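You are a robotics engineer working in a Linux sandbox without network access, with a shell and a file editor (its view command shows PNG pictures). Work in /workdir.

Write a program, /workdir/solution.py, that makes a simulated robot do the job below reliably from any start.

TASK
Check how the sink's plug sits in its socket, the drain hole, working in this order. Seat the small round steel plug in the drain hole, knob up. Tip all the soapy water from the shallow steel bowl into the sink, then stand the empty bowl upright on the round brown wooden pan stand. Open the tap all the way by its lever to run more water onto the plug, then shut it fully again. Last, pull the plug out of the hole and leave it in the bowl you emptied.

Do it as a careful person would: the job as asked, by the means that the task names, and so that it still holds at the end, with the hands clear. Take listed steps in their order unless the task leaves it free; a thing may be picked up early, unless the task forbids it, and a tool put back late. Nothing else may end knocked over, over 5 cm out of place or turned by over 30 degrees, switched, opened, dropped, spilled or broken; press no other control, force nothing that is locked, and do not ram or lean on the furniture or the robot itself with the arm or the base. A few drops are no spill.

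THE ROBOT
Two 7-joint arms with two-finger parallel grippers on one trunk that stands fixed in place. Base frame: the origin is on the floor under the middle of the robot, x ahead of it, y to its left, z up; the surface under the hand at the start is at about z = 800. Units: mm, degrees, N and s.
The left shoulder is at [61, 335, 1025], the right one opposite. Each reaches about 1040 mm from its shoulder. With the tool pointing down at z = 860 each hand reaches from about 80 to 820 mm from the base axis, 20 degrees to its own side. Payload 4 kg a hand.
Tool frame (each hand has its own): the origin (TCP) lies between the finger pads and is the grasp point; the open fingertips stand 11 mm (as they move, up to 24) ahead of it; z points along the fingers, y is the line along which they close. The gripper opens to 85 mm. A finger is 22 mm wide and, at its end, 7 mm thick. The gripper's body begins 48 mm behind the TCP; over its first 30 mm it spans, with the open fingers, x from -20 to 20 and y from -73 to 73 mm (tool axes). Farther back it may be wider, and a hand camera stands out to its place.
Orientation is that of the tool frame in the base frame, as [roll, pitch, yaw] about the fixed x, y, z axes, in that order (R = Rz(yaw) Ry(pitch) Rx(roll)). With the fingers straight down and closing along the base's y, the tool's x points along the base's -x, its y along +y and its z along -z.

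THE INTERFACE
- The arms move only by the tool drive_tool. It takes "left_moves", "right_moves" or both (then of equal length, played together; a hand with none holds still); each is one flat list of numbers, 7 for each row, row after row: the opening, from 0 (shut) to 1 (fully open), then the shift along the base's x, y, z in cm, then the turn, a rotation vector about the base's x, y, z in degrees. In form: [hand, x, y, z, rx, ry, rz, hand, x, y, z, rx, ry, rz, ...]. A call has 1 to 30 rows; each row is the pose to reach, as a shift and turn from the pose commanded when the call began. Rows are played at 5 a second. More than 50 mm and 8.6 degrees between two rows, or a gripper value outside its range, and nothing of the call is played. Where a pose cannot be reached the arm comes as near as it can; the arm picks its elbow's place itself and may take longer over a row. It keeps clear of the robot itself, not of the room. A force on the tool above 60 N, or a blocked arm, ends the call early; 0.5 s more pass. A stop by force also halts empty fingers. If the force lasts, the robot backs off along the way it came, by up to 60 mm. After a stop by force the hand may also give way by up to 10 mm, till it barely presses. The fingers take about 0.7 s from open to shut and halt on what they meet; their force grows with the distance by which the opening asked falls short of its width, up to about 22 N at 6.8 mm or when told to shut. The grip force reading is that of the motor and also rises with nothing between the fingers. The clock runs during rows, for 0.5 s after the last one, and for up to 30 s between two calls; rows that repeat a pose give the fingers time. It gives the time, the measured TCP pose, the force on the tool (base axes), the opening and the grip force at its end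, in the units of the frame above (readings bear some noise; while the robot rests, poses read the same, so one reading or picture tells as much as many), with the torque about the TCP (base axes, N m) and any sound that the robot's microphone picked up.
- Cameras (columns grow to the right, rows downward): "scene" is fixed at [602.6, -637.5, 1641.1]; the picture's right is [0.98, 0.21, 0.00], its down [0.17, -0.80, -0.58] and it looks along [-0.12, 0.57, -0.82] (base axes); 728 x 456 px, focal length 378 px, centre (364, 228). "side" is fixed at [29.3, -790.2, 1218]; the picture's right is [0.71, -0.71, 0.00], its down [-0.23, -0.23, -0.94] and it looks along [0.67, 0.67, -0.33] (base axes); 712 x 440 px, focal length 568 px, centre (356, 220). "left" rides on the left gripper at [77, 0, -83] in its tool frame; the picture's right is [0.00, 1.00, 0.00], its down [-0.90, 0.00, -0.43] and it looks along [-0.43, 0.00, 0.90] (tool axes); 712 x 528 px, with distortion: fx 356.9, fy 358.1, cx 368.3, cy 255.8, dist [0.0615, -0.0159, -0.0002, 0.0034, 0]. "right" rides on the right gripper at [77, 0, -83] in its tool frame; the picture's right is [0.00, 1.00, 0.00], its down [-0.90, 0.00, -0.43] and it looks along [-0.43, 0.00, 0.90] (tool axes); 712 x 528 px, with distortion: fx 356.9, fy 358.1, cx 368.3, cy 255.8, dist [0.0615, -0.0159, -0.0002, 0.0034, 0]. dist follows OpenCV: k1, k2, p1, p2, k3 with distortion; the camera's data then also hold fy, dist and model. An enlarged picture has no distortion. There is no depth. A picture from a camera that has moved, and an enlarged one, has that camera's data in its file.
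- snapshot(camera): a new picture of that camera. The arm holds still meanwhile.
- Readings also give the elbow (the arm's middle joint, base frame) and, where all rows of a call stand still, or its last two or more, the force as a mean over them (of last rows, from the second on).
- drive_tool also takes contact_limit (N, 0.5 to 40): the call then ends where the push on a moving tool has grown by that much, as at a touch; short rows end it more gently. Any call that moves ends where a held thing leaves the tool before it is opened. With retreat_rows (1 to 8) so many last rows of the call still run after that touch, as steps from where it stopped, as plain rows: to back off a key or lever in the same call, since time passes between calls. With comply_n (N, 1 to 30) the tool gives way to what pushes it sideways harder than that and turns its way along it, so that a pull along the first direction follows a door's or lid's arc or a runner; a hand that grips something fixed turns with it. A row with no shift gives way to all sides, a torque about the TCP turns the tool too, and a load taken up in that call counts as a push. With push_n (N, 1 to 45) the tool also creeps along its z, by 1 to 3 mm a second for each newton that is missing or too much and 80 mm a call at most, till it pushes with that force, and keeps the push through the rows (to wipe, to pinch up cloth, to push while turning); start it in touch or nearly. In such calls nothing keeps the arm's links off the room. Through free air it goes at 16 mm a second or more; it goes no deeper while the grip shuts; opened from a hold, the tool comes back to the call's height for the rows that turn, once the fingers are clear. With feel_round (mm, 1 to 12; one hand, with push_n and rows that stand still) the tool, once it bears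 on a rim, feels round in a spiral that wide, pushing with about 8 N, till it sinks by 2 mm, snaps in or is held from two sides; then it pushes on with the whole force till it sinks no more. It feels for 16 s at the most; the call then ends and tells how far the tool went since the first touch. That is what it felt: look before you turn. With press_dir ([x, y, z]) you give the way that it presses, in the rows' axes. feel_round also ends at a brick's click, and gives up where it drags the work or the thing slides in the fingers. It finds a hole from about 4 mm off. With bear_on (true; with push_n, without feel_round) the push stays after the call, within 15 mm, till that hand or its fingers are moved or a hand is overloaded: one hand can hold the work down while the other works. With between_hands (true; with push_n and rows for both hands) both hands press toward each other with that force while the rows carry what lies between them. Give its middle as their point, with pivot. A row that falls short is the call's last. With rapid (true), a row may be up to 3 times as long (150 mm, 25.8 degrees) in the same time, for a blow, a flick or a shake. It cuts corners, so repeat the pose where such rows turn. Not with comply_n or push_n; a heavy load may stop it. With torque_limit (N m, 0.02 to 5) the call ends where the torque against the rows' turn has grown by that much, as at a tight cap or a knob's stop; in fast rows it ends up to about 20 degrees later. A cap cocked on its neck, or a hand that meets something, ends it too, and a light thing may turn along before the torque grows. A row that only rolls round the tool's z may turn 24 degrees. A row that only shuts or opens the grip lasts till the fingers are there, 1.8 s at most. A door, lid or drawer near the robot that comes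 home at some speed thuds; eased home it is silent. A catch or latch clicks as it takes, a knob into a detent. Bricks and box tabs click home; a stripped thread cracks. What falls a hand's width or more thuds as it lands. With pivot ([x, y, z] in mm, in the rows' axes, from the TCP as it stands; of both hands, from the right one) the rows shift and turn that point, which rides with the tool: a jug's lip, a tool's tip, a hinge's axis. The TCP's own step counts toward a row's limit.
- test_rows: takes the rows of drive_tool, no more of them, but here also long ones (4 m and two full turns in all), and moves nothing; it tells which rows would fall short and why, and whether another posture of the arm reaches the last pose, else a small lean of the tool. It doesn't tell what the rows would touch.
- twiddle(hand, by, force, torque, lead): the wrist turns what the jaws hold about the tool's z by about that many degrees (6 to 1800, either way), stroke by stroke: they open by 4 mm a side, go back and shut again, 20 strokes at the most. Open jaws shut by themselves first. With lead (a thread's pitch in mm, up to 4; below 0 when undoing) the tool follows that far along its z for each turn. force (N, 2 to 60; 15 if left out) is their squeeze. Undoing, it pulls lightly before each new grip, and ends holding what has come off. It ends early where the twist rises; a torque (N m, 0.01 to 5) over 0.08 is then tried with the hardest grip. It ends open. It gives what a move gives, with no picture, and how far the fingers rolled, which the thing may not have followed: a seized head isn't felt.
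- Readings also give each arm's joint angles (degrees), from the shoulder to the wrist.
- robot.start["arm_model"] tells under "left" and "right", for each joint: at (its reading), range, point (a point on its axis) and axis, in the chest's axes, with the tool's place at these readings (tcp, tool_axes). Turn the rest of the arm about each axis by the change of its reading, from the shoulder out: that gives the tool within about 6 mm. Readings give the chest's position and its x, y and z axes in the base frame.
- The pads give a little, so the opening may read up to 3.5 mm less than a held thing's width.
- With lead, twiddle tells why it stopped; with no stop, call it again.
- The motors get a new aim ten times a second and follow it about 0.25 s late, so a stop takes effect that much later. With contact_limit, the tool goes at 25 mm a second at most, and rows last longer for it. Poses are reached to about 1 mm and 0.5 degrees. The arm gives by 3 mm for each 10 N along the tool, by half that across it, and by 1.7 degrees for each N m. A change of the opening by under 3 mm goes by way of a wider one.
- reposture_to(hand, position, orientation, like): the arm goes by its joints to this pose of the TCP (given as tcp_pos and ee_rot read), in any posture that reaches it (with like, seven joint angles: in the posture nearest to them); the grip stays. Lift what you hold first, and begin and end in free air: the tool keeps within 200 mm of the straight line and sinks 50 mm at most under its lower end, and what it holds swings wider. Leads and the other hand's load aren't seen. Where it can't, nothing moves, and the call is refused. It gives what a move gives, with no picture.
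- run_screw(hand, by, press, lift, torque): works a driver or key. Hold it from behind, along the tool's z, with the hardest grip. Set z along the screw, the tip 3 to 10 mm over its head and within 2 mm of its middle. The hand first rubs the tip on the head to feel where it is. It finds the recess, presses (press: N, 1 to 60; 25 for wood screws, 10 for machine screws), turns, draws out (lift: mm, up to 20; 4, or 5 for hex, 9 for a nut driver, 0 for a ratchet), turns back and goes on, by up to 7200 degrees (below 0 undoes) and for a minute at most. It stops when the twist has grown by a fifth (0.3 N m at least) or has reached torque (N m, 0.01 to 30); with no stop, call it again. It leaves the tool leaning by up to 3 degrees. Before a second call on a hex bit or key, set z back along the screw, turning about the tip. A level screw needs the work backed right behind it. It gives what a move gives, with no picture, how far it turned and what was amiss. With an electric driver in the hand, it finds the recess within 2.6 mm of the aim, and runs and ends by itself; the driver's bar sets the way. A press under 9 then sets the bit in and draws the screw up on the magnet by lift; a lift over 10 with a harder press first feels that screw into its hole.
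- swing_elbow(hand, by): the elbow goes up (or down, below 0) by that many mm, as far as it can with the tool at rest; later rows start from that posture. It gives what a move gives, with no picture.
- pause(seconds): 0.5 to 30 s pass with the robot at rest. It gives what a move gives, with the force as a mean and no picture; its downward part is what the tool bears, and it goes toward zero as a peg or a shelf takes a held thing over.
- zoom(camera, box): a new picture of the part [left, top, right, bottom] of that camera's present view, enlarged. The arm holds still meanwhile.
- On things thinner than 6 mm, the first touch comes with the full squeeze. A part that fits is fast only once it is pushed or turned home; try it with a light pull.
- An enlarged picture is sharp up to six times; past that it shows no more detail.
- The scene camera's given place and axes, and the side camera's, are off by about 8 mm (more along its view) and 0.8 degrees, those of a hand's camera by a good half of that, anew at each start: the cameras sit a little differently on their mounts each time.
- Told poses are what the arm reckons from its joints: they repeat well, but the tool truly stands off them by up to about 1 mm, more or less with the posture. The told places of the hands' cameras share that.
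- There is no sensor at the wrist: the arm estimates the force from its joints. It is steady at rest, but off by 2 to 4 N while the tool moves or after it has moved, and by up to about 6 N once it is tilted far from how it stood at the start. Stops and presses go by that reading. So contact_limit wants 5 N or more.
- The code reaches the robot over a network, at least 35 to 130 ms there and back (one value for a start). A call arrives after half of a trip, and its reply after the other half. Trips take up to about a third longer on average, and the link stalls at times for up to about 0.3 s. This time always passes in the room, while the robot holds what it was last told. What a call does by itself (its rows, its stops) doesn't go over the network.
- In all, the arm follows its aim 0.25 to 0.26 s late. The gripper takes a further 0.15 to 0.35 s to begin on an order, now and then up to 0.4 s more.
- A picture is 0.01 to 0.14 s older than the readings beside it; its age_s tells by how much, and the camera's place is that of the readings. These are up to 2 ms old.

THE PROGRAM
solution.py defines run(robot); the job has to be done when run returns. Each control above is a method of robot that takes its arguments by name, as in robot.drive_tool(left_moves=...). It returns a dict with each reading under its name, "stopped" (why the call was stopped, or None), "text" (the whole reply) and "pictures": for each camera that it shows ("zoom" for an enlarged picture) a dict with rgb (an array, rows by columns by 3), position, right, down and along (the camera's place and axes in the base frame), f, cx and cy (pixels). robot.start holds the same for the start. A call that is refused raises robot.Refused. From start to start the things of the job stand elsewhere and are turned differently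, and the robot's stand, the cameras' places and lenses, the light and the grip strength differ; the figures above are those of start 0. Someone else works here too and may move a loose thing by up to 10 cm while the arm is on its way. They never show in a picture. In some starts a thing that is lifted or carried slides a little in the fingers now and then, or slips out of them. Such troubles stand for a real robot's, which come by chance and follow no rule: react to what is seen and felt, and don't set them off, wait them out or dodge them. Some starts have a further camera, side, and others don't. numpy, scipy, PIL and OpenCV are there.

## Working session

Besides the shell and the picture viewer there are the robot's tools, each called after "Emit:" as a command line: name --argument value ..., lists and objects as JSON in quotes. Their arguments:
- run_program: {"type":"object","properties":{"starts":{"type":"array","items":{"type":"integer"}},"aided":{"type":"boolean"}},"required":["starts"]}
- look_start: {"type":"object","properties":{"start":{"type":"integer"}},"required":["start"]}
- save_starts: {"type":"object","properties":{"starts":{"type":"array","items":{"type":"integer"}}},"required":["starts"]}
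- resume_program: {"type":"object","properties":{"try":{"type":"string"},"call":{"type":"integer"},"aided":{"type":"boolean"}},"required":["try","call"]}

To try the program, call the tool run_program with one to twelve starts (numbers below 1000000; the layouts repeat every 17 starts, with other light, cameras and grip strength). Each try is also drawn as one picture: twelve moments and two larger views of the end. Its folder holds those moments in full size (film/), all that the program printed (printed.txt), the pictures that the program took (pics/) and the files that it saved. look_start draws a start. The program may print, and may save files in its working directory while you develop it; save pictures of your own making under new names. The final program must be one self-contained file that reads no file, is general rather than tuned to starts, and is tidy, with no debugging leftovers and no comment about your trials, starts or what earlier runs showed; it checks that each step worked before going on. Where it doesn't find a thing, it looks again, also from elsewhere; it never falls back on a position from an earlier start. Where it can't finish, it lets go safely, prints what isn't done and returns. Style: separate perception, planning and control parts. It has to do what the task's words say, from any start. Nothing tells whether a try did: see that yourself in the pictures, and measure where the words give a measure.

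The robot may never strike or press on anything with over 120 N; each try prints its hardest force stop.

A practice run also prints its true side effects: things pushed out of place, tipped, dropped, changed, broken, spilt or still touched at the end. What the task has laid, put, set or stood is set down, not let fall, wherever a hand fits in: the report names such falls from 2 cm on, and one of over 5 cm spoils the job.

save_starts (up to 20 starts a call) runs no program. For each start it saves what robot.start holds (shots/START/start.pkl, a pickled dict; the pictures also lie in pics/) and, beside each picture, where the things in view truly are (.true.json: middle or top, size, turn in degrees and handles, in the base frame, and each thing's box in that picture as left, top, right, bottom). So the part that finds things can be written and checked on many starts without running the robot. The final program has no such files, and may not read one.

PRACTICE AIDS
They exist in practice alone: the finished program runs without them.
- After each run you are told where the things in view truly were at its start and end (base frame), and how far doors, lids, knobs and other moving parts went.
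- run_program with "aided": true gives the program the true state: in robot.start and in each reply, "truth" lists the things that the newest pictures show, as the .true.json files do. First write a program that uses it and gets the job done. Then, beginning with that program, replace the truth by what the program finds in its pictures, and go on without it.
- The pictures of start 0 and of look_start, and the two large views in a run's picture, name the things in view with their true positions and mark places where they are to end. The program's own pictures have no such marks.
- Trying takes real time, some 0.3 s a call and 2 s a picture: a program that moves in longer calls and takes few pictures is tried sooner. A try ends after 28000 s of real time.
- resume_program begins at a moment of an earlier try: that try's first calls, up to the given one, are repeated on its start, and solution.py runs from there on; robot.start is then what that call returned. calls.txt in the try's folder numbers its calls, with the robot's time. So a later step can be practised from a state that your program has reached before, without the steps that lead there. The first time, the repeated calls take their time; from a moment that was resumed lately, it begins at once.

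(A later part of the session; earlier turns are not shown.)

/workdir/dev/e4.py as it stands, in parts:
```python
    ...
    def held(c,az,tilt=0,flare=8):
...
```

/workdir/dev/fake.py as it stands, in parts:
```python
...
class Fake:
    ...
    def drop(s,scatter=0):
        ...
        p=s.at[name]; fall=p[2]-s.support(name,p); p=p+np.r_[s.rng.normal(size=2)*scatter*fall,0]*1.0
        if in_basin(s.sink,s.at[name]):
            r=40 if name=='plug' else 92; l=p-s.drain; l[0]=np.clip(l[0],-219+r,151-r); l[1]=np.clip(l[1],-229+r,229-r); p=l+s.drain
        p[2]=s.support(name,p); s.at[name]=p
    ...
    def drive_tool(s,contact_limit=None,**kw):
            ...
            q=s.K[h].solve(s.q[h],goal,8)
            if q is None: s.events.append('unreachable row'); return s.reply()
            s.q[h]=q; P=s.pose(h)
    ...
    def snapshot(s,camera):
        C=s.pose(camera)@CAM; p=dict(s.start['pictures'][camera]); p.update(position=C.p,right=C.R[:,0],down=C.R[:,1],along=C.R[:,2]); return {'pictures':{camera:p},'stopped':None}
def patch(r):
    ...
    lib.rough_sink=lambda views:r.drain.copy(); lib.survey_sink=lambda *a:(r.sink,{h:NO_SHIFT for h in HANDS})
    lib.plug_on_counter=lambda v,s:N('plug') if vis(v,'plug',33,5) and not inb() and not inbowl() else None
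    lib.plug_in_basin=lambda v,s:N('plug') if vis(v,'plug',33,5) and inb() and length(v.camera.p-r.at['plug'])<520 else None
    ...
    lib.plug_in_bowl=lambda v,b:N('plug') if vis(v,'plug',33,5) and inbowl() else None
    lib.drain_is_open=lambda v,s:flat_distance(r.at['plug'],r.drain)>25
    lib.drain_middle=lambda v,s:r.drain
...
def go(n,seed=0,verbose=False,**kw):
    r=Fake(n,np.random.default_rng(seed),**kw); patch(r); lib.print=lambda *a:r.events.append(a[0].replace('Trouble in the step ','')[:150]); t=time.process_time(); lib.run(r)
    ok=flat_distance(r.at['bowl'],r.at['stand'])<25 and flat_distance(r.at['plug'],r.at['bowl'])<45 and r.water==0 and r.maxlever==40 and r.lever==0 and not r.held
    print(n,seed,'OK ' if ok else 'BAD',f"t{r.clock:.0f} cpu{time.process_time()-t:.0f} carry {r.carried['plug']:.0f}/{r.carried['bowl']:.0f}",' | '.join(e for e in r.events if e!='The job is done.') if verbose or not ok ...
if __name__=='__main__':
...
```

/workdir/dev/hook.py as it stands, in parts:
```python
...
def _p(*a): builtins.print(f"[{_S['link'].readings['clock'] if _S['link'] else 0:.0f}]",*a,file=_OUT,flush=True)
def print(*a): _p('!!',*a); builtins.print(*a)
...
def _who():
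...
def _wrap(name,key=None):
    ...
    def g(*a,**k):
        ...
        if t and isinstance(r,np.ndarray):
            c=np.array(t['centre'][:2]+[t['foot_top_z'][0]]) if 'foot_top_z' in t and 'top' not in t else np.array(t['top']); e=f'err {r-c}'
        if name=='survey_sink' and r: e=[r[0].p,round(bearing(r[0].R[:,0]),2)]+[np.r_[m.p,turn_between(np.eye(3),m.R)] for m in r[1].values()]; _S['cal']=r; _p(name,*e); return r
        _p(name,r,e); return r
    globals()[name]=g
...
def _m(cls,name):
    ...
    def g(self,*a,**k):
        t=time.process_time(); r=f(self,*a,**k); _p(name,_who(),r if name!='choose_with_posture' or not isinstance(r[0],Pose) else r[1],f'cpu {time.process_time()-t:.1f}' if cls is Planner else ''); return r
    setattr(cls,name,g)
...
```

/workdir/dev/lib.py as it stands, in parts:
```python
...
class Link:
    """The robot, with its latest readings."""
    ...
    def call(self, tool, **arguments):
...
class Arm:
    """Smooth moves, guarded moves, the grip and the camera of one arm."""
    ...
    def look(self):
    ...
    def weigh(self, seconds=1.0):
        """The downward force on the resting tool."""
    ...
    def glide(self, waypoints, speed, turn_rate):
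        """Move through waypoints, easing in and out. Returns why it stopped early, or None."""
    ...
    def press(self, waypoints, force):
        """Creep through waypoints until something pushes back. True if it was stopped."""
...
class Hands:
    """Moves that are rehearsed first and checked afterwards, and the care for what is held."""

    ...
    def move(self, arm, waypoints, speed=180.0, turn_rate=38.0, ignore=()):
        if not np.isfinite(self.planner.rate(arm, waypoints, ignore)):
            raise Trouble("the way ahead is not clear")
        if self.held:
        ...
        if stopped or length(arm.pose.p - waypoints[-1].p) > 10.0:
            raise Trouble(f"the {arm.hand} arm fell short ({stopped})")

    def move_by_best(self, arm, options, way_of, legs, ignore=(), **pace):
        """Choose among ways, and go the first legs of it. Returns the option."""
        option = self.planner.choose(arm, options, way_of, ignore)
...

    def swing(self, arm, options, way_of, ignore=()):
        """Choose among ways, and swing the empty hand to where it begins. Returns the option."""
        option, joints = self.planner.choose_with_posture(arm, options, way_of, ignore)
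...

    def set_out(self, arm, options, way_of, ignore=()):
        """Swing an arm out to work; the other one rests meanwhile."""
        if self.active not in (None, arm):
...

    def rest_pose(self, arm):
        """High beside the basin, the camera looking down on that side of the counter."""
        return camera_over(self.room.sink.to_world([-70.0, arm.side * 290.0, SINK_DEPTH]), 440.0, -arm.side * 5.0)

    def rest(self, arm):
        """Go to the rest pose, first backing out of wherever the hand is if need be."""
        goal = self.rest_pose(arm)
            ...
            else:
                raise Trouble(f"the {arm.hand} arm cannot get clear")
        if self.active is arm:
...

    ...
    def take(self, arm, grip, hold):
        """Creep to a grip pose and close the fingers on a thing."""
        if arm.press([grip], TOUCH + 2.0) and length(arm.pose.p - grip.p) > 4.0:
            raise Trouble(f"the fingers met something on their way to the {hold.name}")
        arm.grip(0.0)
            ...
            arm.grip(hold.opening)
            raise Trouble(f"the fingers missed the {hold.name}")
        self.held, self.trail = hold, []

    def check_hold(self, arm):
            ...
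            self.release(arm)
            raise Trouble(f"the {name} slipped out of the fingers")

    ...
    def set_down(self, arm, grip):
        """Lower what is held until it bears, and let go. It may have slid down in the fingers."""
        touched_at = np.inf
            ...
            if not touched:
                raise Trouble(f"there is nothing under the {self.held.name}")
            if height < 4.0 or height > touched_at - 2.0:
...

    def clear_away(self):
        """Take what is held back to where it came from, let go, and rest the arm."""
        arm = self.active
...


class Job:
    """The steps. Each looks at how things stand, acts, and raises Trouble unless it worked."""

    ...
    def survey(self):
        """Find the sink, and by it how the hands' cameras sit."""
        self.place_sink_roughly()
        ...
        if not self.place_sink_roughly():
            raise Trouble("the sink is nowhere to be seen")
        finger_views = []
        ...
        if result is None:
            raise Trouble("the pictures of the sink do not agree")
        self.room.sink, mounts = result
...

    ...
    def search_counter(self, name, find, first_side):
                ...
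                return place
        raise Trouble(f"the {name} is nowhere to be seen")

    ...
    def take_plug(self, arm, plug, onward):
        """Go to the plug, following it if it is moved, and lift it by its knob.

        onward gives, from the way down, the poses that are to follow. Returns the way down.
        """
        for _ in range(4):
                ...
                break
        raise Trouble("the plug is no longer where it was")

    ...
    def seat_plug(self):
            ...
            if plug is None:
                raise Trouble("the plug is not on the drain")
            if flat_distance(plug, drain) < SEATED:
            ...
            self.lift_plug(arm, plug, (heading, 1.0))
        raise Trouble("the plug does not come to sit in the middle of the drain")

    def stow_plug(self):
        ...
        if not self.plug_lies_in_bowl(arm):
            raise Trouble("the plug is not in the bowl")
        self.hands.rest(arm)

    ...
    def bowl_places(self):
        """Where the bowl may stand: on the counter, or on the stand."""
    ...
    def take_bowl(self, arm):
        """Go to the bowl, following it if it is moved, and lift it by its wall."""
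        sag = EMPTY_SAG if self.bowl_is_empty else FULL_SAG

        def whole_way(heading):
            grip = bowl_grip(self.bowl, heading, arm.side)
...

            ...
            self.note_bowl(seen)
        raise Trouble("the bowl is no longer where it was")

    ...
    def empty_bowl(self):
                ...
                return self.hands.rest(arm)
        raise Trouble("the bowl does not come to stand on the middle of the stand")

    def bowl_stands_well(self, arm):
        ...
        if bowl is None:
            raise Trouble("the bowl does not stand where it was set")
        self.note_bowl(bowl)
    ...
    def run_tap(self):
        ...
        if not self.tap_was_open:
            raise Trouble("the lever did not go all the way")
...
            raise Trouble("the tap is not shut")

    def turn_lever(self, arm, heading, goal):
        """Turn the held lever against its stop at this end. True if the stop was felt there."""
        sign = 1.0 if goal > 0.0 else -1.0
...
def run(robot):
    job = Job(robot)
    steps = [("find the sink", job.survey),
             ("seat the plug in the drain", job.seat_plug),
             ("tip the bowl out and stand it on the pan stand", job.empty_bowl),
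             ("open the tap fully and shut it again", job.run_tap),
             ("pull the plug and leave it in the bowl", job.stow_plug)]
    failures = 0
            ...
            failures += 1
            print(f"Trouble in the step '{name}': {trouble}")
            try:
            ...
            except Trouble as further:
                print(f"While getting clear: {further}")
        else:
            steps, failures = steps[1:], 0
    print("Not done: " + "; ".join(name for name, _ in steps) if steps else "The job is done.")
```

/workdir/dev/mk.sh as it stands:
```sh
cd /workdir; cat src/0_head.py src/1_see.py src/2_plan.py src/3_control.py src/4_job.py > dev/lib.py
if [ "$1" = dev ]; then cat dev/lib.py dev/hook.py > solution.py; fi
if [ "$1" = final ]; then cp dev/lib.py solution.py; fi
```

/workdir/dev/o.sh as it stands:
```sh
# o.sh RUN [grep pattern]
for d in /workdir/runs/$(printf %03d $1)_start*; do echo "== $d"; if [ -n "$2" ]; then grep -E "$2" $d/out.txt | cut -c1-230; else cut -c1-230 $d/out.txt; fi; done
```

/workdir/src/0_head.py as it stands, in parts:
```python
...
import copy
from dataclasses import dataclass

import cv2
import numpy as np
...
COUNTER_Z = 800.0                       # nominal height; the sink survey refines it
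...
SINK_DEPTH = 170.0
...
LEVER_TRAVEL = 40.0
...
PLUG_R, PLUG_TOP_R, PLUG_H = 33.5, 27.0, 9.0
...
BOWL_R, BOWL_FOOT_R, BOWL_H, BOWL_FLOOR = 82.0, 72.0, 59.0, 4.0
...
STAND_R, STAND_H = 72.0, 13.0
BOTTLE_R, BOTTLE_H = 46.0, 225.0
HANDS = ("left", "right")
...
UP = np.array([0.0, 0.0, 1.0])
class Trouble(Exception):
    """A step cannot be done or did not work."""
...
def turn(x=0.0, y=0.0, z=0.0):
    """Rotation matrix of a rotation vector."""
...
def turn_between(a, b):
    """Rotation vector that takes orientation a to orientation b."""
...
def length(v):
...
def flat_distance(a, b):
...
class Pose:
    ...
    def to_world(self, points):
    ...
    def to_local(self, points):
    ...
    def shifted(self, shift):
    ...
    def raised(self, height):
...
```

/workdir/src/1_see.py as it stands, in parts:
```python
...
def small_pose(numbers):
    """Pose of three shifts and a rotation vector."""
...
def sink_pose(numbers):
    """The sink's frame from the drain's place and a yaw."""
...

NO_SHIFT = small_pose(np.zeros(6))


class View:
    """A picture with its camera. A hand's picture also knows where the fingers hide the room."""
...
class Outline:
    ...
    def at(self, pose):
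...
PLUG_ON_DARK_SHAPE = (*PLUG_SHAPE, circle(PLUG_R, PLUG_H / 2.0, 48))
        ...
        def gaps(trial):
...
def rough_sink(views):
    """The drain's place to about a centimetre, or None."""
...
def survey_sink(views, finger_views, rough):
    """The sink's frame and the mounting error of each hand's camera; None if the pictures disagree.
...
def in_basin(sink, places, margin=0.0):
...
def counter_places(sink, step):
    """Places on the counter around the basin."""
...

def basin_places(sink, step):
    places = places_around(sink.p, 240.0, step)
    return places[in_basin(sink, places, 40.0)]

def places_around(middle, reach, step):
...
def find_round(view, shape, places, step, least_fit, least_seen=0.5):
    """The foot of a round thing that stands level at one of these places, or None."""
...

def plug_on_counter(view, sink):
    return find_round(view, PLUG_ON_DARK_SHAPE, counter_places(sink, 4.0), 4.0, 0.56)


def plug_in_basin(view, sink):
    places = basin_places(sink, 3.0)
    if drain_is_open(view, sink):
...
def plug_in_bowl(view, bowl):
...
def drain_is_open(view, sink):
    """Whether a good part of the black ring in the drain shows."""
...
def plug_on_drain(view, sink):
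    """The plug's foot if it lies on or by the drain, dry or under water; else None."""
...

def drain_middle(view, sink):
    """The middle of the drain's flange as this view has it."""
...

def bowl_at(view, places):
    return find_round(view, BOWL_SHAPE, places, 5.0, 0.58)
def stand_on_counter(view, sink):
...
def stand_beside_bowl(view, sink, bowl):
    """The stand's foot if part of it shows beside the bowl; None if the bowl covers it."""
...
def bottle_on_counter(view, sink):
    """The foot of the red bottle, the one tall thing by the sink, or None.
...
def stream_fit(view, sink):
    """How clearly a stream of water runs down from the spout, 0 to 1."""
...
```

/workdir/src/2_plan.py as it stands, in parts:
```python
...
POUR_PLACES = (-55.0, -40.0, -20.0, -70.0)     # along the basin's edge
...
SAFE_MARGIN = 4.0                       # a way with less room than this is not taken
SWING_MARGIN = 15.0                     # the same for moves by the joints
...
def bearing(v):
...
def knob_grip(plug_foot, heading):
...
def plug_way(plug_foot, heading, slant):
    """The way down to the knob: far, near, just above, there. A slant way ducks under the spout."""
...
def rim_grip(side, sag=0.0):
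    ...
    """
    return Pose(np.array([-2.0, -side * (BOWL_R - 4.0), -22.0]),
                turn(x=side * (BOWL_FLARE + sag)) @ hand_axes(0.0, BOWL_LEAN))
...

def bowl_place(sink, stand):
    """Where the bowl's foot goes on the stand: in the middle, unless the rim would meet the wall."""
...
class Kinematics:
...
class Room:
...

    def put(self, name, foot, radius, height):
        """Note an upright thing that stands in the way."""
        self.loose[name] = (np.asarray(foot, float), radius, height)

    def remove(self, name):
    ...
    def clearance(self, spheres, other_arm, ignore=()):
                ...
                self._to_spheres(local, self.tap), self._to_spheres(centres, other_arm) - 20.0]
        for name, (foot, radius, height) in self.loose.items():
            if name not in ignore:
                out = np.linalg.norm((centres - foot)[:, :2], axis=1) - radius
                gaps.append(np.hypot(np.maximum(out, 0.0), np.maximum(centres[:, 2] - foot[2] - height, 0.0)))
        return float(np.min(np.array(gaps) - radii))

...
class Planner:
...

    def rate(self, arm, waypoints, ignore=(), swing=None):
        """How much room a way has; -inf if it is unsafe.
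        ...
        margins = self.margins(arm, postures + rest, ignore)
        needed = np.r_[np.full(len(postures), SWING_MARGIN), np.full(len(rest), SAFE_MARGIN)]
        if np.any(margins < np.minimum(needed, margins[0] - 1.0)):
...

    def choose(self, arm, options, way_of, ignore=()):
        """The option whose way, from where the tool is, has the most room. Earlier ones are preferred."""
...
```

View /workdir/view/a.png

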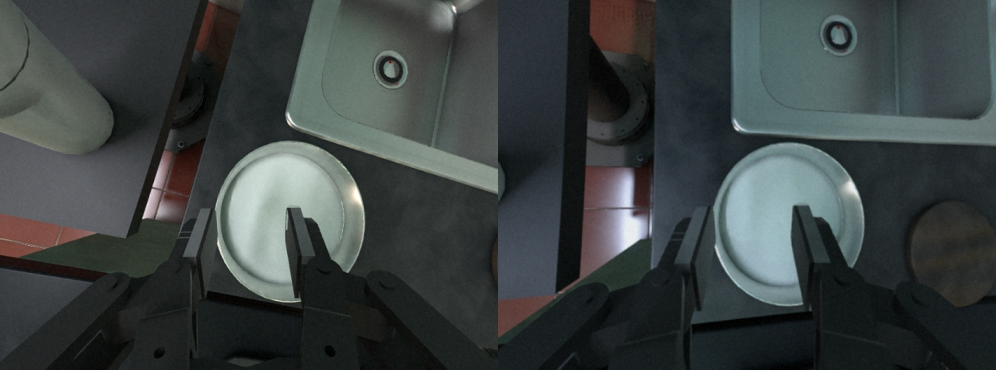

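```bash
cd /workdir
python - <<'E'
s=open('src/2_plan.py').read()
s=s.replace("-side * (BOWL_R - 4.0), -22.0","-side * (BOWL_R - 6.0), -22.0")
s=s.replace("CARRY_HEIGHT = 22.0                     # of a thing's foot over the counter","CARRY_HEIGHT = 25.0                     # things are carried low, so that a slip does no harm\nLIFT_HEIGHT = 16.0")
s=s.replace("SAFE_MARGIN = 4.0                       # a way with less room than this is not taken","SAFE_MARGIN = 5.0                       # a way with less room than this is not chosen")
s=s.replace('''def bowl_place(sink, stand):''','''def way_out_of_basin(sink, side, foot):
    """Places for the bowl's foot that lead from the basin's floor to above its edge, clear of the spout."""
    return [foot + UP * 40.0] + [sink.to_world([-80.0, side * 110.0, z]) for z in (40.0, SINK_DEPTH + CARRY_HEIGHT)]


def way_into_bowl(start, bowl_foot, heading):
    """Tool poses that take the held plug over the bowl's rim: beside it, above its middle, on its floor."""
    grip = knob_grip(bowl_foot + UP * BOWL_FLOOR, heading)
    above = grip.raised(BOWL_H + CARRY_HEIGHT)
    away = (start.p - above.p) * [1, 1, 0]
    reach = min(length(away), BOWL_R + PLUG_R + 20.0)
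    return [above.shifted(away * reach / (length(away) + 1e-6)), above, grip]


def bowl_place(sink, stand):''')
s=s.replace('''    def put(self, name, foot, radius, height):
        """Note an upright thing that stands in the way."""
        self.loose[name] = (np.asarray(foot, float), radius, height)
''','''    def put(self, name, foot, radius, height, hollow=False):
        """Note an upright round thing that stands in the way."""
        self.loose[name] = (np.asarray(foot, float), radius, height, hollow)
''')
s=s.replace('''        for name, (foot, radius, height) in self.loose.items():
            if name not in ignore:
                out = np.linalg.norm((centres - foot)[:, :2], axis=1) - radius
                gaps.append(np.hypot(np.maximum(out, 0.0), np.maximum(centres[:, 2] - foot[2] - height, 0.0)))
''','''        for name, (foot, radius, height, hollow) in self.loose.items():
            if name not in ignore:
                out = np.linalg.norm((centres - foot)[:, :2], axis=1) - radius
                out = np.abs(out) if hollow else np.maximum(out, 0.0)
                gaps.append(np.hypot(out, np.maximum(centres[:, 2] - foot[2] - height, 0.0)))
''')
s=s.replace('''    def rate(self, arm, waypoints, ignore=(), swing=None):''','''    def rate(self, arm, waypoints, ignore=(), swing=None, least=SAFE_MARGIN):''')
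s=s.replace("np.full(len(rest), SAFE_MARGIN)","np.full(len(rest), least)")
s=s.replace('''    def choose(self, arm, options, way_of, ignore=()):''','''    def is_clear(self, arm, waypoints, ignore=()):
        return np.isfinite(self.rate(arm, waypoints, ignore, least=0.0))

    def choose(self, arm, options, way_of, ignore=()):''')
open('src/2_plan.py','w').write(s)
E
cat > src/4_job.py <<'E'


TOUCH, LEVER_STOP = 8.0, 15.0           # N at which a guarded move ends


@dataclass(frozen=True)
class Hold:
    """How the fingers take a thing."""
    name: str
    opening: float
    least: float                        # widths between which they hold it
    most: float
    short: float                        # how far short of the grip pose they may come to bear


KNOB = Hold("plug", 44.0, 14.0, 26.0, 4.0)
RIM = Hold("bowl", 36.0, 2.0, 14.0, 14.0)
ROD = Hold("lever", 40.0, 7.0, 17.0, 4.0)


class Hands:
    """Moves that are rehearsed first and checked afterwards, and the care for what is held."""

    def __init__(self, robot):
        link = Link(robot)
        self.arms = {hand: Arm(link, hand) for hand in HANDS}
        self.room = Room(sink_pose([620.0, 0.0, COUNTER_Z - SINK_DEPTH, 0.0]))
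        self.planner = Planner(self.arms, self.room)
        self.active = None              # the arm that is away from its rest pose
        self.held, self.trail = None, []

    def arm_for(self, place):
        return self.arms["left" if self.room.sink.to_local(place)[1] > 0.0 else "right"]

    def both(self, first):
        return [first, *(arm for arm in self.arms.values() if arm is not first)]

    def move(self, arm, waypoints, speed=180.0, turn_rate=38.0, ignore=()):
        if not self.planner.is_clear(arm, waypoints, ignore):
            raise Trouble("the way ahead is not clear")
        if self.held:
            self.trail += [arm.pose, *waypoints[:-1]]
        stopped = arm.glide(waypoints, speed, turn_rate)
        self.check_hold(arm)
        if stopped or length(arm.pose.p - waypoints[-1].p) > 10.0:
            raise Trouble(f"the {arm.hand} arm fell short ({stopped})")

    def move_by_best(self, arm, options, way_of, legs, ignore=(), **pace):
        """Choose among ways, and go the first legs of it. Returns the option."""
        option = self.planner.choose(arm, options, way_of, ignore)
        self.move(arm, way_of(option)[:legs], ignore=ignore, **pace)
        return option

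    def swing(self, arm, options, way_of, ignore=()):
        """Choose among ways, and swing the empty hand to where it begins. Returns the option."""
        option, joints = self.planner.choose_with_posture(arm, options, way_of, ignore)
        stopped = arm.swing(way_of(option)[0], joints)
        if stopped:
            raise Trouble(f"the {arm.hand} arm fell short ({stopped})")
        return option

    def set_out(self, arm, options, way_of, ignore=()):
        """Swing an arm out to work; the other one rests meanwhile."""
        if self.active not in (None, arm):
            self.rest(self.active)
        try:
            return self.swing(arm, options, way_of, ignore)
        except Trouble:
            if self.active is None:
                raise
            self.rest(arm)
            return self.swing(arm, options, way_of, ignore)
        finally:
            self.active = arm

    def rest_pose(self, arm):
        """High beside the basin, the camera looking down on that side of the counter."""
        return camera_over(self.room.sink.to_world([-70.0, arm.side * 290.0, SINK_DEPTH]), 440.0, -arm.side * 5.0)

    def rest(self, arm):
        """Go to the rest pose, first backing out of wherever the hand is if need be."""
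        goal = self.rest_pose(arm)
        if length(arm.pose.p - goal.p) > 5.0 or length(turn_between(arm.pose.R, goal.R)) > 2.0:
            for _ in range(5):
                try:
                    self.swing(arm, [goal], lambda pose: [pose])
                    break
                except Trouble:
                    self.back_off(arm)
            else:
                raise Trouble(f"the {arm.hand} arm cannot get clear")
        if self.active is arm:
            self.active = None

    def back_off(self, arm, distance=70.0):
        pose = arm.pose
        back, aside = -pose.R[:, 2], np.array([0.0, arm.side, 0.0])
        ways = [UP, back, (UP + aside) / 1.4, (back + aside) / 1.4, aside, np.array([-1.0, 0.0, 0.0])]
        self.move_by_best(arm, range(len(ways)), lambda k: [pose.shifted(ways[k] * distance)], 1,
                          ignore=("bowl",), speed=100.0)

    def take(self, arm, grip, hold):
        """Creep to a grip pose and close the fingers on a thing."""
        if arm.press([grip], TOUCH + 2.0) and length(arm.pose.p - grip.p) > hold.short:
            raise Trouble(f"the fingers met something on their way to the {hold.name}")
        arm.grip(0.0)
        if not hold.least < arm.width < hold.most:
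            arm.grip(hold.opening)
            raise Trouble(f"the fingers missed the {hold.name}")
        self.held, self.trail = hold, []

    def check_hold(self, arm):
        if self.held and arm.width < self.held.least:
            name = self.held.name
            self.release(arm)
            raise Trouble(f"the {name} slipped out of the fingers")

    def release(self, arm):
        hold, self.held = self.held, None
        arm.grip(hold.opening)

    def set_down(self, arm, grip):
        """Lower what is held until it bears, and let go. It may have slid down in the fingers."""
        touched_at = np.inf
        for _ in range(4):
            touched = arm.press([grip.raised(-18.0)], TOUCH)
            self.check_hold(arm)
            height = arm.pose.p[2] - grip.p[2]
            if not touched:
                raise Trouble(f"there is nothing under the {self.held.name}")
            if height < 4.0 or height > touched_at - 2.0:
                break
            touched_at = height
        self.release(arm)

    def clear_away(self):
        """Take what is held back to where it came from, let go, and rest the arm."""
        arm = self.active
        if arm is None:
            return
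        if self.held in (KNOB, RIM) and self.trail:
            home, *trail = self.trail
            passed = int(np.argmin([length(pose.p - arm.pose.p) for pose in trail])) + 1 if trail else 0
            if passed:
                arm.glide(trail[:passed][::-1], 80.0, 20.0)
            arm.press([Pose(arm.pose.p, home.R).raised(-300.0)], TOUCH)
        if self.held:
            self.release(arm)
        self.back_off(arm)
        self.rest(arm)


# ======================================================================================
# The job
# ======================================================================================

ATTEMPTS = 8
SEATED = 2.0                            # how near the plug is brought to the drain's middle
ON_STAND = 14.0                         # how far the bowl may be from its place on the stand
FULL_SAG, EMPTY_SAG = 5.0, 3.5          # how far the bowl hangs down from the fingers, in degrees
WATER_WEIGHT = 2.0                      # N; the least that the tipped bowl should have lost


class Job:
    """The steps. Each looks at how things stand, acts, and raises Trouble unless it worked."""

    def __init__(self, robot):
        self.hands = Hands(robot)
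        self.arms, self.room = self.hands.arms, self.hands.room
        self.sink_views = [(hand, View(robot.start["pictures"][hand], NO_SHIFT, arm.pose, arm.width))
                           for hand, arm in self.arms.items()]
        self.survey_headings = cycle((53.0, 45.0, 61.0))
        self.bowl = self.bowl_home = self.stand = None
        self.bowl_is_empty = self.bowl_is_set = self.tap_was_open = False
        self.lever_angle = 0.0

    @property
    def sink(self):
        return self.room.sink

    # ---- looking around ----

    def survey(self):
        """Find the sink, and by it how the hands' cameras sit."""
        self.place_sink_roughly()
        for arm in self.arms.values():
            self.hands.rest(arm)
            self.sink_views.append((arm.hand, arm.look()))
        if not self.place_sink_roughly():
            raise Trouble("the sink is nowhere to be seen")
        finger_views, heading = [], next(self.survey_headings)
        for arm in self.arms.values():
            self.hands.set_out(arm, headings_near(-arm.side * heading, 15.0),
                               lambda h: [camera_over(self.sink.p, 440.0, h, lean=45.0)])
            finger_views.append((arm.hand, arm.look()))
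            self.hands.rest(arm)
        self.sink_views += finger_views
        result = survey_sink(self.sink_views, finger_views, self.sink.p)
        if result is None:
            raise Trouble("the pictures of the sink do not agree")
        self.room.sink, mounts = result
        for hand, arm in self.arms.items():
            arm.mount = mounts[hand]

    def place_sink_roughly(self):
        drain = rough_sink([view for _, view in self.sink_views[-4:]])
        if drain is not None:
            self.room.sink = sink_pose([*drain, 0.0])
        return drain is not None

    def rest_view(self, arm):
        self.hands.rest(arm)
        view = arm.look()
        bottle = bottle_on_counter(view, self.sink)
        if bottle is not None:
            self.room.put("bottle", bottle, BOTTLE_R, BOTTLE_H)
        return view

    def rest_views(self, first):
        return (self.rest_view(arm) for arm in self.hands.both(first))

    def close_views(self, first, spots, height):
        """Views from over these spots, given in the sink's frame for the left arm."""
        for arm in self.hands.both(first):
            for x, y, z in spots:
                spot = self.sink.to_world([x, arm.side * y, z])
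                try:
                    self.hands.set_out(arm, headings_near(0.0, 90.0, 30.0), lambda h: [camera_over(spot, height, h)])
                except Trouble:
                    continue
                yield arm.look()

    def counter_views(self, first):
        return self.close_views(first, [(-230.0, 330.0, SINK_DEPTH), (60.0, 340.0, SINK_DEPTH)], 400.0)

    def basin_views(self, first):
        self.hands.set_out(first, self.drain_headings(first), lambda heading: plug_way(self.sink.p, heading, 1.0))
        yield first.look()
        yield from self.close_views(first, [(-150.0, 130.0, 0.0), (0.0, 160.0, 0.0)], 400.0)

    def drain_headings(self, arm):
        return headings_near(bearing(self.sink.p - arm.model.shoulder) - 5.0 * arm.side, 30.0, 10.0)

    @staticmethod
    def look_for(name, find, *sources):
        for view in chain(*sources):
            place = find(view)
            if place is not None:
                return place
        raise Trouble(f"the {name} is nowhere to be seen")

    # ---- the plug ----

    def spot_plug(self, view):
        return plug_anywhere(view, self.sink, self.bowl if self.bowl_is_empty else None)

    def take_plug(self, arm, plug, onward):
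        """Go to the plug, following it if it is moved, and lift it by its knob.

        onward gives, from the way down, the poses that are to follow. Returns the way down.
        """
        arm.opening = KNOB.opening
        for _ in range(4):
            facing = bearing(plug - arm.model.shoulder) - 5.0 * arm.side
            options = [(heading, slant) for heading in headings_near(facing, 165.0) for slant in (1.0, 0.0)]
            option = self.hands.set_out(arm, options, lambda o: plug_way(plug, *o) + onward(plug_way(plug, *o)))
            far, near, *_ = plug_way(plug, *option)
            self.hands.move(arm, [near])
            seen = self.spot_plug(arm.look())
            if seen is not None and length(seen - plug) < 12.0:
                return self.lift_plug(arm, seen, option)
            self.hands.move(arm, [far])
            plug = self.spot_plug(arm.look()) if seen is None else seen
            if plug is None:
                break
        raise Trouble("the plug is no longer where it was")

    def lift_plug(self, arm, plug, option):
        way = plug_way(plug, *option)
        self.hands.move(arm, [way[2]], speed=90.0)
        self.hands.take(arm, way[3], KNOB)
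        self.hands.move(arm, [way[2]], speed=50.0)
        return way

    def seat_plug(self):
        left = self.arms["left"]
        plug = self.look_for("plug", self.spot_plug, self.rest_views(left), self.basin_views(left),
                             self.counter_views(left))
        arm, aim = self.hands.arm_for(plug), self.sink.p
        headings, first = self.drain_headings(arm), 2 if in_basin(self.sink, plug) else 0
        self.take_plug(arm, plug, lambda way: [way[2], *plug_way(aim, headings[0], 1.0)[first:]])
        heading = self.hands.move_by_best(arm, headings, lambda h: plug_way(aim, h, 1.0)[first:], -1, speed=150.0)
        across = turn(z=heading)[:, 1]
        for tolerance in (SEATED, SEATED, 1.5 * SEATED, 2.0 * SEATED):
            far, near, above, grip = plug_way(aim, heading, 1.0)
            self.hands.move(arm, [grip.raised(LIFT_HEIGHT)], speed=50.0)
            self.hands.set_down(arm, grip)
            self.hands.move(arm, [above, near], speed=90.0)
            view = arm.look()
            plug, drain = plug_on_drain(view, self.sink), drain_middle(view, self.sink)
            if plug is None:
                raise Trouble("the plug is not on the drain")
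            if flat_distance(plug, drain) < tolerance:
                self.hands.move(arm, [far])
                return self.hands.rest(arm)
            # The closing fingers centre the plug across, whatever the camera says.
            aim = drain + across * np.dot(aim - plug, across)
            self.lift_plug(arm, plug, (heading, 1.0))
        raise Trouble("the plug does not come to sit in the middle of the drain")

    def keep_plug_seated(self):
        if drain_is_open(self.rest_view(self.arms["left"]), self.sink):
            self.seat_plug()

    def stow_plug(self):
        self.place_bowl()
        arm = self.hands.arm_for(self.bowl)
        plug = self.look_for("plug", self.spot_plug, islice(self.basin_views(arm), 1), self.rest_views(arm),
                             self.bowl_views(arm), self.basin_views(arm), self.counter_views(arm))
        legs = 3 if in_basin(self.sink, plug) else 1
        way = self.take_plug(arm, plug, lambda down: down[-2::-1][:legs])
        way_up = way[-2::-1][:legs]
        heading = self.hands.move_by_best(arm, headings_near(-10.0 * arm.side, 90.0),
                                          lambda h: way_up + way_into_bowl(way_up[-1], self.bowl, h), -1, speed=160.0)
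        bowl = bowl_at(arm.look(), places_around(self.bowl, 130.0, 5.0))
        if bowl is not None:
            self.note_bowl(bowl)
        _, above, grip = way_into_bowl(arm.pose, self.bowl, heading)
        self.hands.move(arm, [above, grip.raised(LIFT_HEIGHT)], speed=100.0)
        self.hands.set_down(arm, grip)
        self.hands.move(arm, [grip.raised(140.0)], speed=120.0)
        if plug_in_bowl(arm.look(), self.bowl) is None:
            raise Trouble("the plug is not in the bowl")

    def bowl_views(self, arm):
        self.hands.set_out(arm, headings_near(-10.0 * arm.side, 60.0), lambda h: [knob_grip(self.bowl, h).raised(140.0)])
        yield arm.look()

    # ---- the bowl ----

    def spot_bowl(self, view):
        return bowl_at(view, bowl_places(self.sink, self.stand))

    def note_bowl(self, bowl):
        self.bowl = bowl
        self.room.put("bowl", bowl, BOWL_R, BOWL_H, hollow=True)

    def find_bowl(self):
        right = self.arms["right"]
        self.note_bowl(self.look_for("bowl", self.spot_bowl, self.rest_views(right), self.basin_views(right),
                                     self.counter_views(right)))
        if in_basin(self.sink, self.bowl):
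            self.bowl_is_empty = False
        elif self.bowl_home is None:
            self.bowl_home = self.bowl

    def find_stand(self):
        """Look for the stand, unless the bowl covers the place where it was seen."""
        arm = self.hands.arm_for(self.bowl)
        if self.stand is not None and flat_distance(self.stand, self.bowl) < BOWL_R + STAND_R:
            self.check_stand(self.rest_view(arm))
        else:
            self.stand = self.look_for("stand", lambda view: stand_on_counter(view, self.sink),
                                       self.rest_views(arm), self.counter_views(arm))

    def check_stand(self, view):
        stand = stand_beside_bowl(view, self.sink, self.bowl)
        if stand is not None and flat_distance(stand, self.stand) > ON_STAND:
            self.stand = stand

    def take_bowl(self, arm, sag, onward):
        """Go to the bowl, following it if it is moved, and lift it by its wall.

        onward gives, from the heading of the grip, the poses that are to follow. Returns that heading.
        """
        def whole_way(heading):
            grip = bowl_grip(self.bowl, heading, arm.side)
            return [grip.raised(195.0), grip, grip.raised(LIFT_HEIGHT), *onward(heading)]

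        arm.opening = RIM.opening
        for _ in range(4):
            first = -arm.side * (20.0 if self.bowl_is_empty else 75.0)
            heading = self.hands.set_out(arm, headings_near(first, 165.0), whole_way, ignore=("bowl",))
            planned, high = self.bowl, arm.pose
            self.hands.move(arm, [bowl_grip(planned, heading, arm.side).raised(100.0)])
            seen = self.spot_bowl(arm.look())
            if seen is not None and length(seen - planned) < 15.0:
                self.note_bowl(seen)
                grip = bowl_grip(seen, heading, arm.side)
                self.hands.move(arm, [grip.raised(60.0)], speed=90.0, ignore=("bowl",))
                self.hands.take(arm, grip, RIM)
                self.room.remove("bowl")
                self.bowl_is_set = False
                self.hands.move(arm, [bowl_grip(seen, heading, arm.side, sag).raised(LIFT_HEIGHT)], 20.0, 6.0)
                return heading
            self.hands.move(arm, [high], ignore=("bowl",))
            seen = self.spot_bowl(arm.look()) if seen is None else seen
            if seen is None:
                break
            self.note_bowl(seen)
        raise Trouble("the bowl is no longer where it was")

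    def put_bowl(self, arm, place, sag, headings):
        """Carry the held bowl low to a place, set it down and look at it. Returns the view."""
        def way_of(heading):
            grip = bowl_grip(place, heading, arm.side, sag)
            above = grip.raised(CARRY_HEIGHT)
            return [arm.pose.raised(max(above.p[2] - arm.pose.p[2], 0.0)), above, grip]

        heading = self.hands.move_by_best(arm, headings, way_of, -1, speed=130.0, turn_rate=30.0)
        self.hands.set_down(arm, way_of(heading)[-1])
        self.note_bowl(place)
        self.hands.move(arm, [arm.pose.raised(160.0)], speed=100.0, ignore=("bowl",))
        view = arm.look()
        bowl = self.spot_bowl(view)
        if bowl is None:
            raise Trouble("the bowl does not stand where it was set")
        self.note_bowl(bowl)
        return view

    def fetch_bowl_from_basin(self):
        """Bring a bowl that fell into the basin back to its first place on the counter."""
        arm = self.hands.arm_for(self.bowl_home)

        def way_out(heading):
            return [bowl_grip(foot, heading, arm.side, FULL_SAG)
                    for foot in way_out_of_basin(self.sink, arm.side, self.bowl)]

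        heading = self.take_bowl(arm, FULL_SAG, way_out)
        self.hands.move(arm, way_out(heading), speed=120.0)
        self.put_bowl(arm, self.bowl_home, FULL_SAG, headings_near(heading, 90.0))

    def pour(self, arm):
        """Lift the bowl and tip it out over the basin; it should come back lighter."""
        def way_of(x):
            return pour_way(self.sink, arm.side, x, FULL_SAG)

        self.take_bowl(arm, FULL_SAG, lambda _: way_of(POUR_PLACES[0]))
        way = way_of(self.hands.move_by_best(arm, POUR_PLACES, way_of, 1, speed=100.0, turn_rate=20.0))
        full = arm.weigh()
        for _ in range(2):
            self.hands.move(arm, way[1:], turn_rate=27.0)
            arm.weigh(1.0)
            self.hands.move(arm, way[-2::-1])
            if full - arm.weigh() > WATER_WEIGHT:
                break
        self.bowl_is_empty = True

    def place_bowl(self):
        """See to it that the bowl is empty and stands on the stand."""
        for _ in range(4):
            self.find_bowl()
            if in_basin(self.sink, self.bowl) and self.bowl_home is not None:
                self.fetch_bowl_from_basin()
            self.find_stand()
            arm, place = self.hands.arm_for(self.bowl), bowl_place(self.sink, self.stand)
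            if self.bowl_is_set and flat_distance(self.bowl, place) < ON_STAND:
                return
            if self.bowl_is_empty:
                self.take_bowl(arm, EMPTY_SAG, lambda _: [])
            else:
                self.keep_plug_seated()
                self.pour(arm)
            self.check_stand(self.put_bowl(arm, place, EMPTY_SAG, headings_near(-20.0 * arm.side, 90.0)))
            self.bowl_is_set = True
        raise Trouble("the bowl does not come to stand on the middle of the stand")

    # ---- the tap ----

    def run_tap(self):
        arm, watcher = self.arms["right"], self.arms["left"]

        def way_of(heading):
            grip = lever_grip(self.sink, heading, self.lever_angle)
            return ([grip.shifted(-grip.R[:, 2] * back) for back in (130.0, 35.0, 0.0)]
                    + [lever_grip(self.sink, heading, angle) for angle in (20.0, 45.0, 20.0, 0.0)])

        if not self.tap_was_open:
            self.keep_plug_seated()
        arm.opening = ROD.opening
        heading = self.hands.set_out(arm, [35.0, 40.0, 30.0, 25.0, 20.0], way_of)
        _, near, grip, *_ = way_of(heading)
        self.hands.move(arm, [near], speed=110.0)
        self.hands.take(arm, grip, ROD)
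        try:
            if not self.tap_was_open:
                self.tap_was_open = self.turn_lever(arm, heading, LEVER_TRAVEL)
            running = stream_fit(watcher.look(), self.sink)
        finally:
            is_shut = self.hands.held is ROD and self.turn_lever(arm, heading, 0.0)
        self.hands.release(arm)
        self.hands.move(arm, [arm.pose.shifted(-arm.pose.R[:, 2] * 130.0)], speed=90.0)
        self.hands.rest(arm)
        if not self.tap_was_open:
            raise Trouble("the lever did not go all the way")
        if not is_shut or stream_fit(watcher.look(), self.sink) > max(0.6 * running, 0.3):
            raise Trouble("the tap is not shut")

    def turn_lever(self, arm, heading, goal):
        """Turn the held lever against its stop at this end. True if the stop was felt there."""
        sign = 1.0 if goal > 0.0 else -1.0
        shut = lever_grip(self.sink, heading, 0.0)

        def hand_angle():
            return -float((self.sink.R.T @ turn_between(shut.R, arm.pose.R))[1])

        def arc(end):
            return [lever_grip(self.sink, heading, angle) for angle in np.linspace(hand_angle(), end, 6)[1:]]

        try:
            self.hands.move(arm, arc(goal - 2.0 * sign), turn_rate=28.0)
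            for _ in range(3):
                touched = arm.press(arc(goal + 12.0 * sign), LEVER_STOP)
                self.hands.check_hold(arm)
                if sign * (hand_angle() - goal) > 1.0:
                    return touched
            return False
        finally:
            self.lever_angle = float(np.clip(hand_angle() - 3.0 * sign, 0.0, LEVER_TRAVEL))


def run(robot):
    job = Job(robot)
    steps = [("find the sink", job.survey),
             ("seat the plug in the drain", job.seat_plug),
             ("tip the bowl out and stand it on the pan stand", job.place_bowl),
             ("open the tap fully and shut it again", job.run_tap),
             ("pull the plug and leave it in the bowl", job.stow_plug),
             ("leave the bowl on the pan stand, the hands clear", job.place_bowl)]
    failures = 0
    while steps and failures < ATTEMPTS:
        name, step = steps[0]
        try:
            step()
        except Trouble as trouble:
            failures += 1
            print(f"Trouble in the step '{name}': {trouble}")
            try:
                job.hands.clear_away()
            except Trouble as further:
                print(f"While getting clear: {further}")
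        else:
            steps, failures = steps[1:], 0
    print("Not done: " + "; ".join(name for name, _ in steps) if steps else "The job is done.")
E
python - <<'E'
s=open('/workdir/src/0_head.py').read()
s=s.replace("from dataclasses import dataclass\n","from dataclasses import dataclass\nfrom itertools import chain, cycle, islice\n")
open('/workdir/src/0_head.py','w').write(s)
s=open('/workdir/src/1_see.py').read()
s=s.replace('''def drain_middle(view, sink):''','''def plug_anywhere(view, sink, bowl):
    """The plug's foot on the counter or, as far as this view is close enough, on steel; else None."""
    plug = None
    if length(view.camera.p - sink.p) < CLOSE_VIEW:
        plug = plug_on_drain(view, sink)
        plug = plug_in_basin(view, sink) if plug is None else plug
    if plug is None and bowl is not None and length(view.camera.p - bowl) < CLOSE_VIEW - 150.0:
        plug = plug_in_bowl(view, bowl)
    return plug_on_counter(view, sink, bowl) if plug is None else plug


def drain_middle(view, sink):''')
s=s.replace('''def plug_on_counter(view, sink):
    return find_round(view, PLUG_ON_DARK_SHAPE, counter_places(sink, 4.0), 4.0, 0.56)
''','''def plug_on_counter(view, sink, bowl):
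    places = counter_places(sink, 4.0)
    if bowl is not None:
        places = places[np.linalg.norm((places - bowl)[:, :2], axis=1) > BOWL_R]
    return find_round(view, PLUG_ON_DARK_SHAPE, places, 4.0, 0.56)
''')
s=s.replace('''def bowl_at(view, places):''','''def bowl_places(sink, stand):
    """Where the bowl may stand: on the counter, on the stand or in the basin."""
    places = counter_places(sink, 5.0)
    if stand is not None:
        places[np.linalg.norm((places - stand)[:, :2], axis=1) < STAND_R, 2] += STAND_H
    return np.vstack([places, basin_places(sink, 5.0, BOWL_FOOT_R)])


def bowl_at(view, places):''')
s=s.replace('''def basin_places(sink, step):
    places = places_around(sink.p, 240.0, step)
    return places[in_basin(sink, places, 40.0)]''','''def basin_places(sink, step, radius):
    """Places on the basin's floor for a thing of this radius."""
    places = places_around(sink.p, 240.0, step)
    return places[in_basin(sink, places, radius + 4.0)]''')
s=s.replace("places = basin_places(sink, 3.0)","places = basin_places(sink, 3.0, PLUG_R)")
s=s.replace("NO_SHIFT = small_pose(np.zeros(6))\n","NO_SHIFT = small_pose(np.zeros(6))\nCLOSE_VIEW = 520.0                      # from farther off, steel is not told from steel\n")
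open('/workdir/src/1_see.py','w').write(s)
s=open('/workdir/dev/fake.py').read()
s=s.replace("lib.plug_on_counter=lambda v,s:","lib.plug_on_counter=lambda v,s,b:")
s=s.replace("lib.drain_is_open=lambda v,s:flat_distance(r.at['plug'],r.drain)>25","lib.drain_is_open=lambda v,s:flat_distance(r.at['plug'],r.drain)>25")
open('/workdir/dev/fake.py','w').write(s)
E
sh dev/mk.sh; cd dev; export OMP_NUM_THREADS=1 OPENBLAS_NUM_THREADS=1; time python fake.py 'range(17)' 'dict(verbose=True)' 2>&1 | tail -30
```

```text
1 0 OK  t255 cpu14 carry 22/24 unreachable row
0 0 OK  t225 cpu15 carry 18/22 
2 0 OK  t231 cpu16 carry 20/21 
3 0 OK  t213 cpu17 carry 20/23 
5 0 OK  t238 cpu13 carry 18/24 
4 0 OK  t244 cpu18 carry 21/21 
6 0 OK  t216 cpu14 carry 19/23 
7 0 OK  t229 cpu13 carry 19/22 
8 0 OK  t212 cpu14 carry 20/23 
9 0 OK  t240 cpu15 carry 20/24 
10 0 OK  t228 cpu14 carry 19/22 
11 0 OK  t250 cpu14 carry 20/23 
12 0 OK  t235 cpu14 carry 18/22 
13 0 OK  t224 cpu14 carry 19/22 
14 0 OK  t214 cpu14 carry 20/23 
15 0 OK  t209 cpu14 carry 19/22 
16 0 OK  t232 cpu13 carry 19/23 
17 of 17
real	2m11.064s
user	4m5.758s
sys	0m0.738s
```

```bash
cd /workdir && python - <<'E'
s=open('src/2_plan.py').read()
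s=s.replace('''    reach = min(length(away), BOWL_R + PLUG_R + 20.0)
    return [above.shifted(away * reach / (length(away) + 1e-6)), above, grip]''','''    if length(away) > BOWL_R:
        away *= (BOWL_R + PLUG_R + 20.0) / length(away)
    return [above.shifted(away), above, grip]''')
open('src/2_plan.py','w').write(s)
s=open('dev/fake.py').read()
s=s.replace("s.events.append('unreachable row')","s.events.append('unreachable row '+str([f.function for f in __import__('inspect').stack(0)[4:8]])+str(s.q[h]))")
open('dev/fake.py','w').write(s)
E
sh dev/mk.sh; cd dev; export OMP_NUM_THREADS=1 OPENBLAS_NUM_THREADS=1; python fake.py '[1]' 'dict(verbose=True)'; time python fake.py '[(k,k) for k in range(17)]' 'dict(slip=.1,move=.03)' 2>&1 | cut -c1-900| tail -30
```

```text
1 0 OK  t255 cpu12 carry 22/24 unreachable row ['turn_lever', 'run_tap', 'run', 'go'][-12.  53. -45.  87. -77.  -7. 111.]
1 of 1
0 0 BAD t536 cpu17 carry 8/20 moved plug [ 48. 278. 170.] | slip bowl 29 -> [ -52. -290.  170.] | 'tip the bowl out and stand it on the pan stand': the bowl slipped out of the fingers | slip bowl 33 -> [ -23. -243.  170.] | 'tip the bowl out and stand it on the pan stand': the bowl slipped out of the fingers | slip bowl 39 -> [ -20. -228.    0.] | 'tip the bowl out and stand it on the pan stand': the bowl slipped out of the fingers | 'tip the bowl out and stand it on the pan stand': the bowl is nowhere to be seen | 'tip the bowl out and stand it on the pan stand': the bowl is nowhere to be seen | 'tip the bowl out and stand it on the pan stand': the bowl is nowhere to be seen | 'tip the bowl out and stand it on the pan stand': the bowl is nowhere to be seen | 'tip the bowl out and stand it on the pan stand': the bowl is nowhere to be seen | Not done: tip the bowl out and stand it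 on the 
1 1 OK  t379 cpu26 carry 24/26 4
2 2 OK  t330 cpu26 carry 20/23 3
3 3 BAD t320 cpu42 carry 15/26 moved plug [-203.  409.  170.] | slip bowl 30 -> [  -9. -397.  183.] | 'tip the bowl out and stand it on the pan stand': the bowl slipped out of the fingers | slip bowl 30 -> [ -14. -402.  183.] | 'tip the bowl out and stand it on the pan stand': the bowl slipped out of the fingers | slip plug 101 -> [  24. -326.  170.] | 'pull the plug and leave it in the bowl': the plug slipped out of the fingers | 'pull the plug and leave it in the bowl': the arm has no safe way there | 'pull the plug and leave it in the bowl': the arm has no safe way there | 'pull the plug and leave it in the bowl': the arm has no safe way there | 'pull the plug and leave it in the bowl': the arm has no safe way there | 'pull the plug and leave it in the bowl': the arm has no safe way there | 'pull the plug and leave it in the bowl': the arm has no safe way there | 'pull the plug and le
4 4 BAD t446 cpu60 carry 25/25 slip bowl 30 -> [ 113. -357.  183.] | 'tip the bowl out and stand it on the pan stand': the bowl slipped out of the fingers | slip bowl 28 -> [ 123. -363.  183.] | 'tip the bowl out and stand it on the pan stand': the bowl slipped out of the fingers | slip plug 25 -> [-6.  2.  0.] | 'pull the plug and leave it in the bowl': the plug slipped out of the fingers | slip plug 25 -> [-11.  10.   0.] | 'pull the plug and leave it in the bowl': the plug slipped out of the fingers | slip plug 233 -> [ -17. -189.    0.] | 'pull the plug and leave it in the bowl': the plug slipped out of the fingers | slip plug 21 -> [ -22. -189.    0.] | 'pull the plug and leave it in the bowl': the plug slipped out of the fingers | slip plug 85 -> [  29. -214.    0.] | 'pull the plug and leave it in the bowl':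 the plug slipped out of the fingers | 'pull the plug and leave it in the 
5 5 OK  t520 cpu45 carry 25/53 9
7 7 OK  t267 cpu14 carry 19/25 1
8 8 OK  t266 cpu15 carry 21/24 2
6 6 OK  t442 cpu76 carry 19/25 10
9 9 BAD t462 cpu55 carry 18/25 moved stand [  12. -412.  170.] | slip plug 28 -> [-139.  286.  170.] | 'seat the plug in the drain': the plug slipped out of the fingers | slip plug 38 -> [1. 1. 0.] | 'seat the plug in the drain': the plug slipped out of the fingers | slip plug 84 -> [ -41. -406.  183.] | 'pull the plug and leave it in the bowl': the plug slipped out of the fingers | 'pull the plug and leave it in the bowl': the arm has no safe way there | 'pull the plug and leave it in the bowl': the arm has no safe way there | 'pull the plug and leave it in the bowl': the arm has no safe way there | 'pull the plug and leave it in the bowl': the arm has no safe way there | 'pull the plug and leave it in the bowl': the arm has no safe way there | 'pull the plug and leave it in the bowl': the arm has no safe way there | 'pull the plug and leave it in the bowl': the arm has no safe way ther
10 10 OK  t512 cpu39 carry 29/49 4
11 11 OK  t289 cpu23 carry 22/23 2
13 13 OK  t392 cpu25 carry 27/25 4
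12 12 OK  t617 cpu38 carry 28/78 9
15 15 OK  t315 cpu19 carry 23/25 3
14 14 OK  t380 cpu32 carry 23/23 5
16 16 OK  t271 cpu13 carry 18/26 2
13 of 17
real	4m51.426s
user	9m25.714s
sys	0m0.692s
```

```bash
cd /workdir && python - <<'E'
s=open('dev/fake.py').read()
s=s.replace("        if in_basin(s.sink,s.at[name]):\n","""        d=flat_distance(p,s.at['bowl'])
        if name=='plug' and 34<d<108: p=p+(p-s.at['bowl'])*[1,1,0]*((34 if d<80 else 108)/d-1)
        if in_basin(s.sink,p):
""")
s=s.replace("""lambda *a:r.events.append(a[0].replace('Trouble in the step ','')[:150])""","""lambda *a:None if 'slipped' in a[0] or (r.events and r.events[-1][-20:]==a[0][-20:]) else r.events.append(a[0].replace('Trouble in the step ','')[:9]+'..'+a[0][-45:] if a[0][0]!='T' or 'step' in a[0] else a[0])""")
s=s.replace("""else sum("':" in e for e in r.events)""","""else [sum('slip ' in e for e in r.events)]+[e for e in r.events if '..' in e]""")
open('dev/fake.py','w').write(s)
s=open('dev/hook.py').read()
s=s.replace("""        _p(name,r,e); return r""","""        if r is not None or name not in('bottle_on_counter',): _p(name,r,e)
        return r""")
s=s.replace("""_p(name,_who(),r if name!='choose_with_posture' or not isinstance(r[0],Pose) else r[1],f'cpu {time.process_time()-t:.1f}' if cls is Planner else ''); return r""",
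"""(cls is Planner and name!='choose' and isinstance(r[0],Pose)) or _p(name,_who(),str(r).replace('np.float64','').replace('array',''),f'cpu {time.process_time()-t:.1f}' if cls is Planner else ''); return r""")
s=s.replace("e=f'err {r-c}'","e=f'err {r-c}'+(f' TILT {t[\"tilt\"]}' if t.get('tilt',0)>3 else '')")
open('dev/hook.py','w').write(s)
E
cat > dev/e11.py <<'E'

def _run(robot):
    job=Job(robot); H=job.hands; left=job.arms['left']; job.survey()
    rng=np.random.default_rng(int(robot.start['left_tcp_pos'][0]*10))
    for k in range(7):
        try:
            plug=job.look_for('plug',job.spot_plug,job.rest_views(left),job.basin_views(left),job.counter_views(left))
            arm=left; legs=3 if in_basin(job.sink,plug) else 1
            way=job.take_plug(arm,plug,lambda d:d[-2::-1][:legs]); up=way[-2::-1][:legs]
            y=rng.choice([rng.uniform(195,225),rng.uniform(195,225),rng.uniform(60,180)]); x=rng.uniform(-150,-40)
            at=lambda h,dy:knob_grip(job.sink.to_world([x-dy*.4,y+dy,SINK_DEPTH+28]),h)
            h=H.move_by_best(arm,headings_near(0,90),lambda h:up+[at(h,50),at(h,-50)],-1)
            P0=arm.pose; rows=[]
            for i,dy in enumerate((42,25,0,-25,-45,-50)): rows+=[0.0 if i<1 else .5,*((at(h,dy).p-P0.p)/10),0,0,0]
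            left.link.call('drive_tool',left_moves=[float(v) for v in rows]); H.held=None; arm.opening=44.; arm.weigh(3.0)
            for c in('scene','right','left'): left.link.call('snapshot',camera=c)
            t=_T['plug']; _p('DROP',round(x),round(y),'->',np.array(t['centre'])-job.sink.p,'tilt',t['tilt'],t['foot_top_z'])
            if t['tilt']>10:
                for v in chain(job.rest_views(left),job.basin_views(left)): job.spot_plug(v)
                return
        except Trouble as e:
            t=_T['plug']; _p('!! DROP trouble',e,np.array(t['centre'])-job.sink.p,'tilt',t['tilt']); H.clear_away()
            if 'slip' not in str(e): return
E
sh dev/mk.sh; cat dev/lib.py dev/hook.py dev/e11.py > solution.py
```

```text
(no output)
```

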